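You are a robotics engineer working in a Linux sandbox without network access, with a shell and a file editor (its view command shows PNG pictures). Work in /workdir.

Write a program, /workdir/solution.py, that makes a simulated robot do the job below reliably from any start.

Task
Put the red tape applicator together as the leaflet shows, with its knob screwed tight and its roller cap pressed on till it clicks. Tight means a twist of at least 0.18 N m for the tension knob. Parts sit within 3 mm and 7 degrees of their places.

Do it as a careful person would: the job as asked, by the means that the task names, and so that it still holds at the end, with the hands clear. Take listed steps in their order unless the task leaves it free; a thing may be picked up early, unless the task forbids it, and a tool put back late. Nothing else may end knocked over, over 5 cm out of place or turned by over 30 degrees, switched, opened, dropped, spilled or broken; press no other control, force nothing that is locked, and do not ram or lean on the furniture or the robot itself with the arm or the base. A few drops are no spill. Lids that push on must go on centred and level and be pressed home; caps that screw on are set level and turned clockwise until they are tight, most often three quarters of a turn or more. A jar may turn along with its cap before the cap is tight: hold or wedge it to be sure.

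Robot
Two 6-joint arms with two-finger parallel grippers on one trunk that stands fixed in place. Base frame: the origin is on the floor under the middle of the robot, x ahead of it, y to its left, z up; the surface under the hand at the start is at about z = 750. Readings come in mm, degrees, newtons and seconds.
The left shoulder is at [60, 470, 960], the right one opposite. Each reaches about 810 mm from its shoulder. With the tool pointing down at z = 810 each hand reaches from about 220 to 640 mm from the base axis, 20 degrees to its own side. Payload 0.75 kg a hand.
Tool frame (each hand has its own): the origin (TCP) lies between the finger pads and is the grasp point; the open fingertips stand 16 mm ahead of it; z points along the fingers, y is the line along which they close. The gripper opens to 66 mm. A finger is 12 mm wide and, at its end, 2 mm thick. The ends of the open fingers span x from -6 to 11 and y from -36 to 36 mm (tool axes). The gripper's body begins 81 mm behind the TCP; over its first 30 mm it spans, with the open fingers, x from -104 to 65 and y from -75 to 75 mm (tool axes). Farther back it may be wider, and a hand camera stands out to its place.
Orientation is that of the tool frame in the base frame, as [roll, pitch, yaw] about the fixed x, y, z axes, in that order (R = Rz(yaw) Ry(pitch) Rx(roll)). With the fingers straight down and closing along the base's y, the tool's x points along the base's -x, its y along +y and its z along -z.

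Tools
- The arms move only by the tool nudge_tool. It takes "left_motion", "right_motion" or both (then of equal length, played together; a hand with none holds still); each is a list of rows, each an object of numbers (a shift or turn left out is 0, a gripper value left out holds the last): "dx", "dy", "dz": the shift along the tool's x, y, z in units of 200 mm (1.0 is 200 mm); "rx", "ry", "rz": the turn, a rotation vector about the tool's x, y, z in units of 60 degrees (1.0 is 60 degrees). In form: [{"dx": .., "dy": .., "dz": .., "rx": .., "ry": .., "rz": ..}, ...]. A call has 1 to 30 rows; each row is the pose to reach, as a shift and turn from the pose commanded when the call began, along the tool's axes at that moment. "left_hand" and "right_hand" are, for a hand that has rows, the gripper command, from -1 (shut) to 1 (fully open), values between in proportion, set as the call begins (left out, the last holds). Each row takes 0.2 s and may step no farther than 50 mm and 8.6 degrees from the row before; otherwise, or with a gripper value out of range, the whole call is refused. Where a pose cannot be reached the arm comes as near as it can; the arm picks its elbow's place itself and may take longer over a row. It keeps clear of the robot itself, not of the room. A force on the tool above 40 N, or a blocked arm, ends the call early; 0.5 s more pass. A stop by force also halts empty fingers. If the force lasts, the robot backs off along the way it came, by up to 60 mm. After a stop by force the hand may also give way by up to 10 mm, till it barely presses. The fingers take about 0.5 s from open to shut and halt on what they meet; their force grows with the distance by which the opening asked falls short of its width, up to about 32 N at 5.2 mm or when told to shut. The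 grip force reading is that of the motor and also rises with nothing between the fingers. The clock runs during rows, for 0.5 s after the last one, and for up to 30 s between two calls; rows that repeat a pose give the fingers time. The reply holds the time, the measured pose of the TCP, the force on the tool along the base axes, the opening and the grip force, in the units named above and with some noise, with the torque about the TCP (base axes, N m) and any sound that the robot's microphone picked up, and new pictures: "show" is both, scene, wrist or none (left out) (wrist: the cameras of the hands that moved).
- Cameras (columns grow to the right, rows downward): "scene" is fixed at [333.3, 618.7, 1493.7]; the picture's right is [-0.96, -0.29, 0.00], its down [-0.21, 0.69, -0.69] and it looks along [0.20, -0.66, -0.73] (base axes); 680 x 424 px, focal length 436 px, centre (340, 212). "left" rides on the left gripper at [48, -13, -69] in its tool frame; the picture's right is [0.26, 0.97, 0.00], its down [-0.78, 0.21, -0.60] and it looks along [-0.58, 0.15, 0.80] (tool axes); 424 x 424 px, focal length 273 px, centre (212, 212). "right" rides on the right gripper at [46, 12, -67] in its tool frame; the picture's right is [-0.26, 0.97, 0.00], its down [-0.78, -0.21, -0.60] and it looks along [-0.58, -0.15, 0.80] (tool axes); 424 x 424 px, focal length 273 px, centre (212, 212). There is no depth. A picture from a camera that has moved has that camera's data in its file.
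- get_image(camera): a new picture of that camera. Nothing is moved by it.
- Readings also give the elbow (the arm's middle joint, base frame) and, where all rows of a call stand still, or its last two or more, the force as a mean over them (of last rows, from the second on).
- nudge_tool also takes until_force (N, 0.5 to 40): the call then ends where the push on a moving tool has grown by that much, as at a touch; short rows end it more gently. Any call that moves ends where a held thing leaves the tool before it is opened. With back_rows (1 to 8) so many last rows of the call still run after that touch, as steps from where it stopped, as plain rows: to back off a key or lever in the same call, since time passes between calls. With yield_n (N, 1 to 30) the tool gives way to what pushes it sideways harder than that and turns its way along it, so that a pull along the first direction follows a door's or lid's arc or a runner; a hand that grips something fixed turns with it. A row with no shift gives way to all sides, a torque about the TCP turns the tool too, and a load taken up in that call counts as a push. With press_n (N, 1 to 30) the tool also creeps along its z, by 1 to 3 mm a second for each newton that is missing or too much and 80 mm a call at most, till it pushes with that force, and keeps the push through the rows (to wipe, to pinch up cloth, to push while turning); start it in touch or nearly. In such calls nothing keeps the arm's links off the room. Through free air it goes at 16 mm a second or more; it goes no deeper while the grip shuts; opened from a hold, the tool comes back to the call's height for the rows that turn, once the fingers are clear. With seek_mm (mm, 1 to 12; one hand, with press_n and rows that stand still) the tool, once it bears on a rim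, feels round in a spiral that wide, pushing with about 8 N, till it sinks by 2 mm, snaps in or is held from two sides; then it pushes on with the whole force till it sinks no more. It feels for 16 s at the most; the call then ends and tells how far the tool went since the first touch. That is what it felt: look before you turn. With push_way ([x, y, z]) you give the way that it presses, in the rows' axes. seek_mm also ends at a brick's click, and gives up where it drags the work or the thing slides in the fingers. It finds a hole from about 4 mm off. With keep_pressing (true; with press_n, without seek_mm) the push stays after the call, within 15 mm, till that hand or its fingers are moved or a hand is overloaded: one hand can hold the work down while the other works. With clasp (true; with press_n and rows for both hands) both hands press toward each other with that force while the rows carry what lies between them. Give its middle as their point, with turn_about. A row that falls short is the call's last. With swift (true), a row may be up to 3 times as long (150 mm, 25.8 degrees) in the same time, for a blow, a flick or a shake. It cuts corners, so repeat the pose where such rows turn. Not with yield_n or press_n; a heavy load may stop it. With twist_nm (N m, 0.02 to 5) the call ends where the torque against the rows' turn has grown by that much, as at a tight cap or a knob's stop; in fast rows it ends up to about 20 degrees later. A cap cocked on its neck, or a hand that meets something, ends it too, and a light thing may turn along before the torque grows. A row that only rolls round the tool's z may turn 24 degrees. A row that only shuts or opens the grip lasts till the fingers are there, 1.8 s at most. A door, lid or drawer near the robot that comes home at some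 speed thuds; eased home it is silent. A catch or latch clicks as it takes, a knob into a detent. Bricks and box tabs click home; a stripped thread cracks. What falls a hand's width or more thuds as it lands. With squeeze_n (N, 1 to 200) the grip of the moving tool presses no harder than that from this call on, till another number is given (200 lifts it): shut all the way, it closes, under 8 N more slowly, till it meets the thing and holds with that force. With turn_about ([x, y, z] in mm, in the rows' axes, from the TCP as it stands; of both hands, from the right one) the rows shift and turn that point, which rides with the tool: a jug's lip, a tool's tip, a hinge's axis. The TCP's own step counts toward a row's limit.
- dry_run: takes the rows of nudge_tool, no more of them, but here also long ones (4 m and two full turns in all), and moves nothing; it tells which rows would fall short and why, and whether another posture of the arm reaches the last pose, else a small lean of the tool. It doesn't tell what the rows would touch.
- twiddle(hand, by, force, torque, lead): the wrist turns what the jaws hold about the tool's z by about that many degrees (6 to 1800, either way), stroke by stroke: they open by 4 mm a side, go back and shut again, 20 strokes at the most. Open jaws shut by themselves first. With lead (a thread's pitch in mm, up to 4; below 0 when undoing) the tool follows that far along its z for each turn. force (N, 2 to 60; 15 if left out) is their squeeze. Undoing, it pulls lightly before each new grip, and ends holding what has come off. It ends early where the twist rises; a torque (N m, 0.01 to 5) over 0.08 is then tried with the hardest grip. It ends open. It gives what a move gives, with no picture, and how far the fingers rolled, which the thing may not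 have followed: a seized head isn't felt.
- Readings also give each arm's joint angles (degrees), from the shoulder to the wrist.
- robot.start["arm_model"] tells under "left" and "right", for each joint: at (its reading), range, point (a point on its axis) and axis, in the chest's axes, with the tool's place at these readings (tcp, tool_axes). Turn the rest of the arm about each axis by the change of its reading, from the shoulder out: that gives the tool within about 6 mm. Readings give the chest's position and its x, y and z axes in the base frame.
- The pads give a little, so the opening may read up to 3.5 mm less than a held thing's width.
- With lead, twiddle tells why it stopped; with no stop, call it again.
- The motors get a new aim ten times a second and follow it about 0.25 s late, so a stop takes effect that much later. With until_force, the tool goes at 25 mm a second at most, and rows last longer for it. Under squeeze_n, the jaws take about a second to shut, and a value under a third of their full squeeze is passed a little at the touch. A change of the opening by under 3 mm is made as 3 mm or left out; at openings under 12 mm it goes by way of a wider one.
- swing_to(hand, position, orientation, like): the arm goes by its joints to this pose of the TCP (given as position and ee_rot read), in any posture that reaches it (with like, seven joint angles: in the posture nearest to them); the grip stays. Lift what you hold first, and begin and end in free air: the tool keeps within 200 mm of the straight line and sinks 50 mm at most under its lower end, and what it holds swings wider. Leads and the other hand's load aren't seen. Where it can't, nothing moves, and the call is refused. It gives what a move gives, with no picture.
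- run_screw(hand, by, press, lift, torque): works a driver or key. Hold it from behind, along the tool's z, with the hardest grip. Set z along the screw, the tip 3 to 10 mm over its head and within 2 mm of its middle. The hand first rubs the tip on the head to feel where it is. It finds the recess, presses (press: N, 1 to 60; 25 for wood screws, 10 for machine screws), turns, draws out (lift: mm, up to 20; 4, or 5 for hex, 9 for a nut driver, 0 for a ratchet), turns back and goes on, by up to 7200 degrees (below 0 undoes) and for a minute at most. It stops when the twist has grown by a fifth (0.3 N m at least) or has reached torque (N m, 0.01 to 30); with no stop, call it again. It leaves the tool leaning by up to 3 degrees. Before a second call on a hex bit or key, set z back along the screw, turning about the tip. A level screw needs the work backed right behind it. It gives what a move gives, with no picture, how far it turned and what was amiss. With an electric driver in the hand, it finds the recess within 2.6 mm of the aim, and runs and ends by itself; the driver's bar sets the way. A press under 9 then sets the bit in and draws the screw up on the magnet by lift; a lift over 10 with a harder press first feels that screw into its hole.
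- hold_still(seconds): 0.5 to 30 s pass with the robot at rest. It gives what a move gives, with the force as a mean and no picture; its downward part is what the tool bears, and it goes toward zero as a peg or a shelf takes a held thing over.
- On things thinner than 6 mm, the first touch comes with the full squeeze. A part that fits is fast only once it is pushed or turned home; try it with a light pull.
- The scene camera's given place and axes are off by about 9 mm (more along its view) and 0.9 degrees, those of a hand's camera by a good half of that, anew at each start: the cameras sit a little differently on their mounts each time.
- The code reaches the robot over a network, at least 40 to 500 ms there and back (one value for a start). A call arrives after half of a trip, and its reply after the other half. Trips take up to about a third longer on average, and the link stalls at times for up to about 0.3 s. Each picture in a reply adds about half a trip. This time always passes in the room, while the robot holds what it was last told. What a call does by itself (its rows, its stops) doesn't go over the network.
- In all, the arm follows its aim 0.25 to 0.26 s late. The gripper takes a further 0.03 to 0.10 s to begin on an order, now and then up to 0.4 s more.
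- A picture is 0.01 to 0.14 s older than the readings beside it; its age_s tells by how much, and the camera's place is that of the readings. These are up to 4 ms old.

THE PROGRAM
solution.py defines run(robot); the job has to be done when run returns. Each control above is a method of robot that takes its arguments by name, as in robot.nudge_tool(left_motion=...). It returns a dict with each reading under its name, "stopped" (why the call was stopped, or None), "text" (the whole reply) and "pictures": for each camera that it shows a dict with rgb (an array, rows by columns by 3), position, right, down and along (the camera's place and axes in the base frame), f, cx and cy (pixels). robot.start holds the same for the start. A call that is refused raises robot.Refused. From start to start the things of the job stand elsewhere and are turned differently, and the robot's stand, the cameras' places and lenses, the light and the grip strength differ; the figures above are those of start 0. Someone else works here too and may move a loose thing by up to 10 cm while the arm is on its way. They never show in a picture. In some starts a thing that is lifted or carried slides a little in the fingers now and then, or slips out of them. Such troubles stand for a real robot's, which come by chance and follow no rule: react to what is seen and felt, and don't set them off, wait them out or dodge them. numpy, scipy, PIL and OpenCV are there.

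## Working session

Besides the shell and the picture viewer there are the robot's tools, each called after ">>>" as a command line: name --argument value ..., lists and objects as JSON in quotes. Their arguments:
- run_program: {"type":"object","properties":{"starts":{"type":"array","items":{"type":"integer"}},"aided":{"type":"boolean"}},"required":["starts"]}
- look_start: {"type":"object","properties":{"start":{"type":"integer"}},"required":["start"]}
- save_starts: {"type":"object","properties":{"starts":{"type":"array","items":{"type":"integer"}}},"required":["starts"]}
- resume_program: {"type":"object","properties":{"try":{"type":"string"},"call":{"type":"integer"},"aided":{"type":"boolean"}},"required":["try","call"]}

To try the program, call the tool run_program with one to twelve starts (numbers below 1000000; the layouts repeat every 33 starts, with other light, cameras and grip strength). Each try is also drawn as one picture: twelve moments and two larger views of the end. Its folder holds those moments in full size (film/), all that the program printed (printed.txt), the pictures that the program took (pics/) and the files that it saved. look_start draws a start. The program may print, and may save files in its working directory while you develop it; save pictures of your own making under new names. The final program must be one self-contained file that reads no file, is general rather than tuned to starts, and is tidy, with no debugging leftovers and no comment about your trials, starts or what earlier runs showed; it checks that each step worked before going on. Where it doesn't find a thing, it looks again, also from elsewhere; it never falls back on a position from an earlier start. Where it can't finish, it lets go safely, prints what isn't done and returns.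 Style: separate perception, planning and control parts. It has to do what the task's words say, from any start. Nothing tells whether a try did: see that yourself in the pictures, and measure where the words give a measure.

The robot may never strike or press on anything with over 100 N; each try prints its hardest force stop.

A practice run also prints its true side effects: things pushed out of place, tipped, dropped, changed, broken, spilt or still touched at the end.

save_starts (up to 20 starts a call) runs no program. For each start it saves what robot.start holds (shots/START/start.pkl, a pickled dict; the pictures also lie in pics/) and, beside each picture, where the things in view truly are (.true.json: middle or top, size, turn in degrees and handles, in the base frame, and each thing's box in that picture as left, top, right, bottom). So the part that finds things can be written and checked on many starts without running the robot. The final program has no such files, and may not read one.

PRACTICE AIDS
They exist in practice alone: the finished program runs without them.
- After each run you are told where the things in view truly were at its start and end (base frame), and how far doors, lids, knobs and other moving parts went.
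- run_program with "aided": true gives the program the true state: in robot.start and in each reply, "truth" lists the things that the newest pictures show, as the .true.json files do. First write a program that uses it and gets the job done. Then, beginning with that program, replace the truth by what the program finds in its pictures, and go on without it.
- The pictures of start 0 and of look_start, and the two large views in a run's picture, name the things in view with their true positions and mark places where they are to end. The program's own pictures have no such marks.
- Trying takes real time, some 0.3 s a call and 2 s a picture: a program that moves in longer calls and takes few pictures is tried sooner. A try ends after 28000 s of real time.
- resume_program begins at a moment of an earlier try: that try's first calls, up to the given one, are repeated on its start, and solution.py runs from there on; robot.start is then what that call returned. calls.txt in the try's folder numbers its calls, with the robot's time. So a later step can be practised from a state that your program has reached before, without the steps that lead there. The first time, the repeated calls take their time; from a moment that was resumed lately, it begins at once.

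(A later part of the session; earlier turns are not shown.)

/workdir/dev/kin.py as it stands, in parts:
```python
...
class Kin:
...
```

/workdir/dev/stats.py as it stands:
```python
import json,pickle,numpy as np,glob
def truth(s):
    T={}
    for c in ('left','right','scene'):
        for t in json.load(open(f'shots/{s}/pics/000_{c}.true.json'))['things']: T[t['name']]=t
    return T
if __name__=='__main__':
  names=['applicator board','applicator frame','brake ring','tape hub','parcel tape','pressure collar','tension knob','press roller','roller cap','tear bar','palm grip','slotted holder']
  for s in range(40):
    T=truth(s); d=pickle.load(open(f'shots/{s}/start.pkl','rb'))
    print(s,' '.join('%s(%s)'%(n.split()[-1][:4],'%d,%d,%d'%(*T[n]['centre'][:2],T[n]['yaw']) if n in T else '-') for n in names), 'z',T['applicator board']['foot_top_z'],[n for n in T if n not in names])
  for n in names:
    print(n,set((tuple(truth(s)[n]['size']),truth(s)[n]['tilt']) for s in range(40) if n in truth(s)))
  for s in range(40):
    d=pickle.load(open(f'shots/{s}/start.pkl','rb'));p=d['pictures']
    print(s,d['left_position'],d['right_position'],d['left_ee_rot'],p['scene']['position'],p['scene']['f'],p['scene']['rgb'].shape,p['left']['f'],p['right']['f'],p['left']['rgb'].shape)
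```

View /workdir/v/a.png

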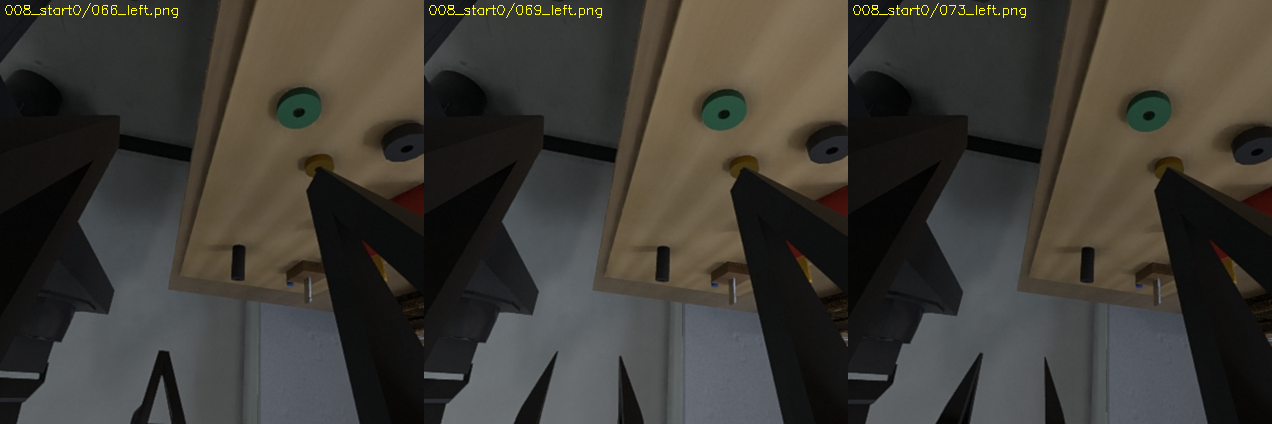

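View /workdir/start0/pics/000_scene.png

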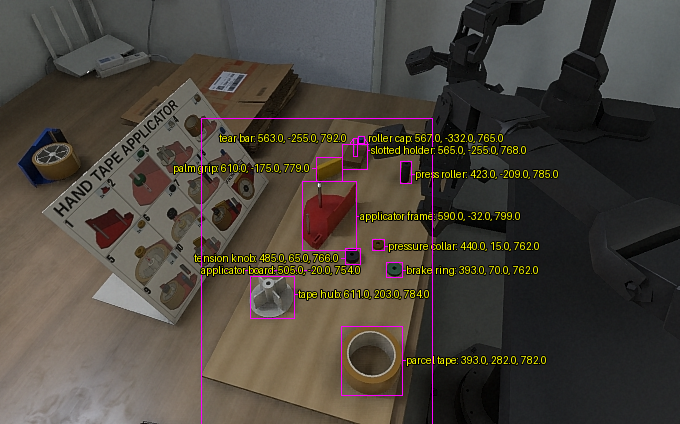

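```bash
cd /workdir; cat > dev/sag.py <<'E'
import sys; sys.path.insert(0,'/workdir/dev')
from kin import *; import pickle
np.set_printoptions(precision=2,suppress=True,linewidth=190)
for st in (0,8):
    D=pickle.load(open(f'runs/008_start{st}/fr.pkl','rb')); L=pickle.load(open(f'runs/008_start{st}/log.pkl','rb'))
    for h in ('left','right'):
        k=Kin(L[0],h); d=[x for x in D if x[0]==h]
        q=np.array([x[1] for x in d]); e=np.array([x[2] for x in d]); sg=np.array([x[3] for x in d])
        print(st,h)
        if h=='left' and st==0: print(k.ax,k.pt,np.degrees(k.q0),np.degrees(k.lim).T,k.T0)
        for i in range(0,len(d),4):
            E=e[i:i+4]; S=sg[i:i+4]
            up=np.array([E[S[:,j]>0,j].mean() for j in range(6)]); dn=np.array([E[S[:,j]<0,j].mean() for j in range(6)])
            print(np.degrees(q[i]).round(),'mid',(up+dn)/2,'band',(up-dn)/2)
E
python dev/sag.py
```

```text
0 left
[[ 0.    0.   -1.  ]
 [ 0.79  0.61  0.  ]
 [ 0.79  0.61  0.  ]
 [-0.61  0.79  0.09]
 [ 0.79  0.61 -0.  ]
 [ 0.01 -0.02  1.  ]] [[  60.   470.1  912.1]
 [  60.   470.1  960.2]
 [ 151.2  352.9 1227.6]
 [ 273.5  195.8 1208.7]
 [ 334.7  117.2 1199.3]
 [ 333.2  119.  1094.6]] [52.1  17.82 77.58  0.04 85.86 51.78] [[-175. -104.    2. -175. -105. -175.]
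 [ 175.   70.  178.  175.  126.  175.]] [[ -1.     0.    -0.01 331.9 ]
 [  0.     1.     0.02 120.6 ]
 [  0.01   0.02  -1.   999.6 ]
 [  0.     0.     0.     1.  ]]
[ 33.  -8. 132.   2.  59.  33.] mid [ 0.06 -0.52 -0.46 -0.1   0.03  0.18] band [ 0.03  0.21  0.17  0.15  0.05 -0.  ]
[ 47.  10. 110.   2.  64.  77.] mid [-0.08 -0.84 -0.49  0.11  0.04 -0.13] band [ 0.16  0.55  0.3   0.23 -0.02  0.1 ]
[41. 25. 89.  2. 70. 11.] mid [ 0.14 -1.04 -0.63 -0.1   0.1   0.07] band [0.18 0.62 0.31 0.12 0.03 0.13]
[34. 36. 72.  2. 76. 34.] mid [-0.03 -1.31 -0.46 -0.01 -0.06  0.01] band [0.13 0.54 0.19 0.25 0.26 0.18]
[ 37.  26.  82. -11.  61.  42.] mid [ 0.01 -1.15 -0.59 -0.12 -0.15  0.02] band [ 0.16  0.75  0.41  0.18 -0.02  0.16]
[ 47.  18.  78.   2.  87. 107.] mid [ 0.02 -1.03 -0.62  0.04  0.12 -0.08] band [ 0.18  0.76  0.31  0.14 -0.05  0.33]
[ 57.   3. 122.   2.  59.  57.] mid [ 0.06 -0.86 -0.44  0.04  0.13  0.06] band [ 0.17  0.46  0.24  0.13 -0.03  0.21]
[24. 18. 82.  6. 94. 24.] mid [ 0.   -1.15 -0.5   0.05  0.08  0.05] band [0.11 0.69 0.34 0.3  0.09 0.17]
0 right
[ 33.  -7. 132.   2.  59.  33.] mid [-0.09 -0.61 -0.29  0.16 -0.21 -0.12] band [0.27 0.48 0.41 0.08 0.11 0.13]
[ 47.  10. 110.   2.  64.  77.] mid [ 0.1  -0.81 -0.7  -0.06  0.15  0.14] band [ 0.38  0.54  0.47  0.13 -0.05  0.27]
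[41. 25. 89.  2. 70. 11.] mid [-0.04 -1.1  -0.61  0.1  -0.02  0.02] band [0.31 0.58 0.47 0.21 0.16 0.12]
[34. 37. 72.  2. 76. 34.] mid [-0.04 -1.17 -0.71  0.08  0.24 -0.02] band [0.31 0.76 0.47 0.18 0.06 0.28]
[ 37.  26.  82. -11.  60.  42.] mid [-0.05 -1.26 -0.39 -0.12 -0.29  0.04] band [0.31 0.76 0.32 0.25 0.13 0.12]
[ 47.  18.  79.   2.  88. 107.] mid [-0.02 -1.06 -0.67  0.03  0.03 -0.05] band [0.26 0.68 0.44 0.25 0.11 0.16]
[ 57.   3. 122.   2.  59.  57.] mid [-0.12 -0.76 -0.44  0.13  0.05 -0.15] band [0.32 0.57 0.34 0.09 0.03 0.2 ]
[25. 18. 82.  6. 94. 25.] mid [-0.03 -1.03 -0.5   0.12  0.03 -0.03] band [0.31 0.69 0.32 0.25 0.17 0.16]
8 left
[ 32.  -7. 132.   2.  59.  32.] mid [ 0.07 -0.62 -0.41  0.03 -0.05  0.17] band [0.19 0.43 0.36 0.18 0.   0.15]
[ 47.  10. 110.   2.  63.  77.] mid [-0.04 -0.9  -0.46  0.03  0.08 -0.09] band [0.22 0.5  0.42 0.2  0.4  0.22]
[41. 25. 89.  2. 70. 11.] mid [ 0.05 -1.24 -0.38  0.02  0.03  0.09] band [0.21 0.7  0.27 0.05 0.08 0.13]
[34. 36. 72.  2. 76. 34.] mid [ 0.   -1.09 -0.78  0.01  0.12 -0.01] band [ 0.23  0.84  0.42  0.14 -0.06  0.26]
[ 37.  26.  82. -11.  60.  42.] mid [-0.02 -1.14 -0.53 -0.06 -0.2  -0.07] band [0.19 0.69 0.42 0.3  0.19 0.23]
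[ 47.  18.  79.   2.  87. 107.] mid [-0.02 -1.14 -0.49 -0.06 -0.04 -0.08] band [0.28 0.46 0.37 0.06 0.31 0.26]
[ 57.   3. 122.   2.  59.  57.] mid [ 0.03 -0.77 -0.32 -0.03 -0.12  0.02] band [0.24 0.36 0.37 0.2  0.13 0.13]
[24. 18. 82.  6. 94. 24.] mid [ 0.03 -1.01 -0.62 -0.03 -0.04 -0.05] band [0.28 0.72 0.45 0.07 0.08 0.19]
8 right
[ 33.  -8. 132.   2.  59.  33.] mid [-0.02 -0.62 -0.45  0.02  0.   -0.02] band [ 0.22  0.39  0.33  0.18 -0.02  0.13]
[ 47.  11. 109.   3.  64.  77.] mid [ 0.01 -1.02 -0.4  -0.1   0.09  0.07] band [ 0.21  0.57  0.3   0.14 -0.03  0.25]
[41. 25. 89.  2. 70. 11.] mid [-0.02 -1.17 -0.48  0.19  0.11  0.  ] band [ 0.16  0.73  0.46  0.19  0.03 -0.02]
[34. 37. 72.  2. 76. 34.] mid [ 0.01 -1.35 -0.4  -0.05 -0.12 -0.01] band [ 0.21  0.85  0.35  0.15 -0.02  0.16]
[ 37.  26.  82. -11.  61.  42.] mid [ 0.06 -1.17 -0.51 -0.13 -0.3   0.11] band [0.2  0.61 0.39 0.29 0.15 0.01]
[ 47.  18.  78.   2.  88. 107.] mid [-0.07 -1.11 -0.53  0.02  0.05  0.03] band [ 0.2   0.65  0.51  0.22 -0.01  0.19]
[ 57.   3. 122.   2.  59.  57.] mid [-0.04 -0.82 -0.46  0.11  0.07 -0.09] band [0.26 0.34 0.28 0.05 0.02 0.04]
[24. 18. 82.  6. 94. 24.] mid [ 0.03 -0.92 -0.69  0.    0.2  -0.  ] band [0.21 0.65 0.51 0.19 0.02 0.18]
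```

```bash
cd /workdir; cat > dev/reach.py <<'E'
import sys; sys.path.insert(0,'/workdir/dev')
from stats import *
names=['applicator frame','brake ring','tape hub','parcel tape','pressure collar','tension knob','press roller','roller cap','tear bar','palm grip']
print([n.split()[-1] for n in names])
for s in range(33):
    T=truth(s); o=[]
    for n in names:
        if n not in T: o.append('   -   '); continue
        p=np.array(T[n]['centre'][:2]); l=np.hypot(*(p-[60,470])); r=np.hypot(*(p-[60,-470]))
        o.append('%3d/%3d'%(l,r) if n in names[:6] else '%3d/%3d'%(r,l))
    print('%2d'%s,' '.join(o),T['applicator board']['centre'][:2],T['palm grip']['yaw'] if 'palm grip' in T else '')
E
python dev/reach.py
```

```text
['frame', 'ring', 'hub', 'tape', 'collar', 'knob', 'roller', 'cap', 'bar', 'grip']
 0 730/687 520/634 612/869 382/822 592/616 587/683 447/769 525/948 547/882 624/847 [505.0, -20.0] -130.0
 1 591/674 440/895 551/852 269/808 410/780 342/697 433/605 338/734 498/758 509/676 [405.0, 62.0] -23.0
 2 668/551 448/644 603/759 359/808 472/568 615/497 501/900 461/762 435/873 537/851 [405.0, -70.0] 88.0
 3 558/597 307/723 434/751 303/877 452/591 639/666 367/783 403/664 441/761 333/692 [355.0, 30.0] 77.0
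 4 659/658 477/576 459/753 402/892 355/715 422/662 404/692 489/920 464/828 546/828 [417.0, -13.0] -93.0
 5 684/613 486/836 526/720 286/835 556/616 331/709 336/739 474/711 456/829 441/661 [405.0, -20.0] -34.0
 6 621/766 304/863 449/842 396/955 523/961 514/653 500/659 511/599 566/754 482/726 [461.0, 104.0] 36.0
 7 633/610 467/675 582/798 366/812 433/629 541/530 325/846 419/894 454/837 407/656 [410.0, -27.0] 130.0
 8 766/693 577/645 654/580 454/753 555/824 500/637 562/1015 526/847 529/923 463/810 [505.0, -70.0] -102.0
 9 553/667 331/722 513/855 312/861 429/652 486/602 552/627 447/642 511/743 414/775 [405.0, 80.0] 12.0
10 550/632 322/741 502/830 241/911 374/749 472/607 572/727 337/756 463/750 416/658 [368.0, 50.0] -141.0
11 647/614 571/714 351/771 303/904 452/890 482/622 560/752 404/646    -    410/706 [405.0, 30.0] 8.0
12 650/721 545/699 559/847 410/852 616/927 578/641 689/818 516/777 580/832 559/910 [511.0, 46.0] 4.0
13 638/532 645/766 475/618 506/800 694/739 733/672 335/887 344/765 472/914 397/899 [452.0, -91.0] -32.0
14 669/801 570/659 500/853 387/991 485/996 362/828 474/712 696/805 593/802 610/671 [505.0, 80.0] -79.0
15 613/701 375/698 527/866 347/838 493/569 439/749 615/733 432/846 490/789 337/776 [418.0, 32.0] 126.0
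16 722/651 522/555 567/796 392/822 653/552 608/505 573/929 357/752 482/903 592/851 [457.0, -75.0] -175.0
17 640/549 467/791 551/739 373/711 546/503 495/626 362/845 556/802    -    285/804 [405.0, -70.0] 146.0
18 711/594 460/566 453/799 311/771 548/623 554/555 319/844 373/906 435/873 452/973 [405.0, -70.0] -80.0
19 518/708 583/812 414/859 341/1001 465/663 264/806 373/707 616/596 543/702 455/627 [405.0, 130.0] -63.0
20 562/695 457/587 393/788 243/887 411/670 330/678 541/801 594/655 478/742 416/631 [368.0, 61.0] -77.0
21 693/748 633/865 580/919 437/874 338/871 491/653 526/665 463/765 568/841 441/841 [505.0, 30.0] 170.0
22 553/667 585/780 382/776 416/930 520/596 439/843 548/791 380/694 511/743 470/589 [405.0, 80.0] 40.0
23 570/742 357/829 557/942 373/969 270/907 437/797 627/784 405/719 570/743 604/633 [455.0, 115.0] -110.0
24 587/553 421/690 537/702 312/879 697/754 645/771 468/855 442/653 524/810 440/719 [456.0, 32.0] -77.0
25 518/708 344/708 455/896 304/946    -    462/657 610/762 421/699 543/702 658/695 [405.0, 130.0] 91.0
26 637/731 396/709 547/852 327/967 427/729 486/622 478/747 501/635 551/771 620/692 [455.0, 80.0] 178.0
27 645/644 379/676 511/514 324/810 490/840 578/572 464/686 459/896 456/830 316/856 [405.0, -21.0] -51.0
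28 695/757 381/776 611/894 450/847 501/638 563/694 504/633 467/742 568/841 667/900 [505.0, 30.0] 157.0
29 693/603 551/525 642/789 370/829 525/722 473/606 343/824 376/790 483/898 495/983 [459.0, -70.0] 49.0
30 553/764 338/782 509/901 333/933 409/696 495/639 657/753 431/783 551/771 411/725 [455.0, 80.0] 85.0
31 562/733 486/978 539/883 348/908 352/774 432/652 537/690 548/591 581/732 473/608 [455.0, 130.0] 159.0
32 554/698 378/691 409/823 244/922 414/945 452/616 646/767 550/598 551/735 399/735 [425.0, 107.0] -137.0
```

```bash
cd /workdir; cat dev/fric.py; ls runs/006_start3; python dev/fric.py | cut -c1-150 | head -70
```

```text
import sys; sys.path.insert(0,'/workdir/dev')
from ex import *
from scipy.optimize import least_squares
D=[];arms=0
for run in ('006_start3','006_start12','007_start3','007_start24','007_start13'):
  L=pickle.load(open(f'/workdir/runs/{run}/log.pkl','rb'))
  for h in ('left','right'):
    k=Kin(L[0],h); qp=None
    for i,r in enumerate(L):
        q=k.ik(tool(r,h),np.radians(r[h+'_joint angles'])[J])[0]
        if i and (i==1 or abs(r['cmd'][h]-L[i-1]['cmd'][h]).max()>0) and 'out of reach' not in r['text'] and abs(q-qp).max()>1e-3:
            qc=k.ik(r['cmd'][h],q)[0]; T,Jm=k.fk(q,True); F=np.r_[np.array(r[h+'_wrist_force'])/1000,r[h+'_torque']]
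            D.append((arms,q,np.degrees(qc-q),Jm.T@F,Jm[2]/500,np.degrees(q-qp),np.linalg.inv(Jm)[:,:3]*57.3,(Jm[2]+T[2,2]*0+np.cross(Jm[3:].T,-130*T[:3,2])[:,2])/500))
        qp=q
    arms+=1
A,Q,E,TAU,GR,DQ,JI,G2=[np.array(x) for x in zip(*D)]
print(len(A))
def feats(Q): return np.c_[np.sin(Q[:,1]),np.cos(Q[:,1]),np.sin(Q[:,1]+Q[:,2])]
def res(x,raw=False):
    off=x[:30].reshape(10,3); c=x[30:36]; g=x[36:42]
    e=E-np.einsum('nij,nj->ni',JI,off[A]); r=e-c*TAU-g*G2; r[:,1]-=feats(Q)@x[42:45]; r[:,2]-=np.sin(Q[:,1]+Q[:,2])*x[45]
    return (r,e) if raw else np.r_[r.ravel(),x*.01]
s=least_squares(res,np.zeros(46),loss='soft_l1',f_scale=.2); r,e=res(s.x,True)
print(s.x[:30].reshape(10,3)); print('c',s.x[30:36],'g',s.x[36:42],s.x[42:]); print('resid',np.median(abs(r),0)*1.48)
for j in range(6):
    m=abs(DQ[:,j])>2.5; sg=np.sign(DQ[m,j]); X=np.c_[G2[m,j],sg,sg*abs(G2[m,j])]
    t=least_squares(lambda p:X@p-e[m,j],np.zeros(3),loss='soft_l1',f_scale=.1); u=least_squares(lambda p:X@p-TAU[m,j],np.zeros(3),loss='soft_l1',f_scale=.1)
    print(j,m.sum(),'e:',t.x,'%.2f'%(np.median(abs(t.fun))*1.48),'tau:',u.x,'%.2f'%(np.median(abs(u.fun))*1.48),'per arm',np.array([np.median((e[m,j]-G2[m,j]*t.x[0])[A[m]==a]*sg[A[m]==a]) if (A[m]==a).any() else 0 for a in range(4,10)]))
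calls.txt
film
film.png
log.pkl
pics
printed.txt
solution.py
460
[[-1.5   0.17  0.21]
 [-2.8  -0.24 -0.95]
 [-0.34 -0.86  0.52]
 [-2.35  0.04 -0.06]
 [-0.45  0.02 -0.65]
 [-2.21  0.66 -1.88]
 [-0.84 -0.58 -0.07]
 [-0.05 -0.07  0.47]
 [-0.15 -1.44 -1.7 ]
 [-1.52  0.81 -0.05]]
c [-0.12 -0.32 -0.17 -0.37  0.03 -2.07] g [-0.   12.77 -1.85  3.01  3.36  0.92] [ 7.79  1.69  6.53 -1.63]
resid [0.29 0.23 0.28 0.19 0.23 0.26]
0 122 e: [0.   0.19 0.  ] 0.24 tau: [ 0.   -0.19  0.  ] 0.78 per arm [0.18 0.02 0.33 0.1  0.24 0.12]
1 126 e: [ 1.26 -0.18  0.89] 0.21 tau: [-0.61  0.47 -0.29] 0.44 per arm [0.67 0.66 0.69 0.6  0.74 0.59]
2 134 e: [0.75 0.2  0.45] 0.33 tau: [-0.41 -0.55 -4.31] 0.95 per arm [0.52 0.6  0.46 0.5  0.46 0.41]
3 142 e: [2.33 0.11 0.14] 0.18 tau: [-2.17 -0.14  4.02] 0.28 per arm [0.16 0.08 0.06 0.13 0.05 0.13]
4 162 e: [ 3.72  0.09 -1.85] 0.27 tau: [-12.55   0.51  43.52] 1.41 per arm [ 0.    0.07  0.03 -0.02  0.08  0.07]
5 162 e: [1212.7     0.29 -591.29] 0.24 tau: [ -11.8    -0.12 1141.71] 0.05 per arm [0.24 0.32 0.31 0.24 0.31 0.28]
```

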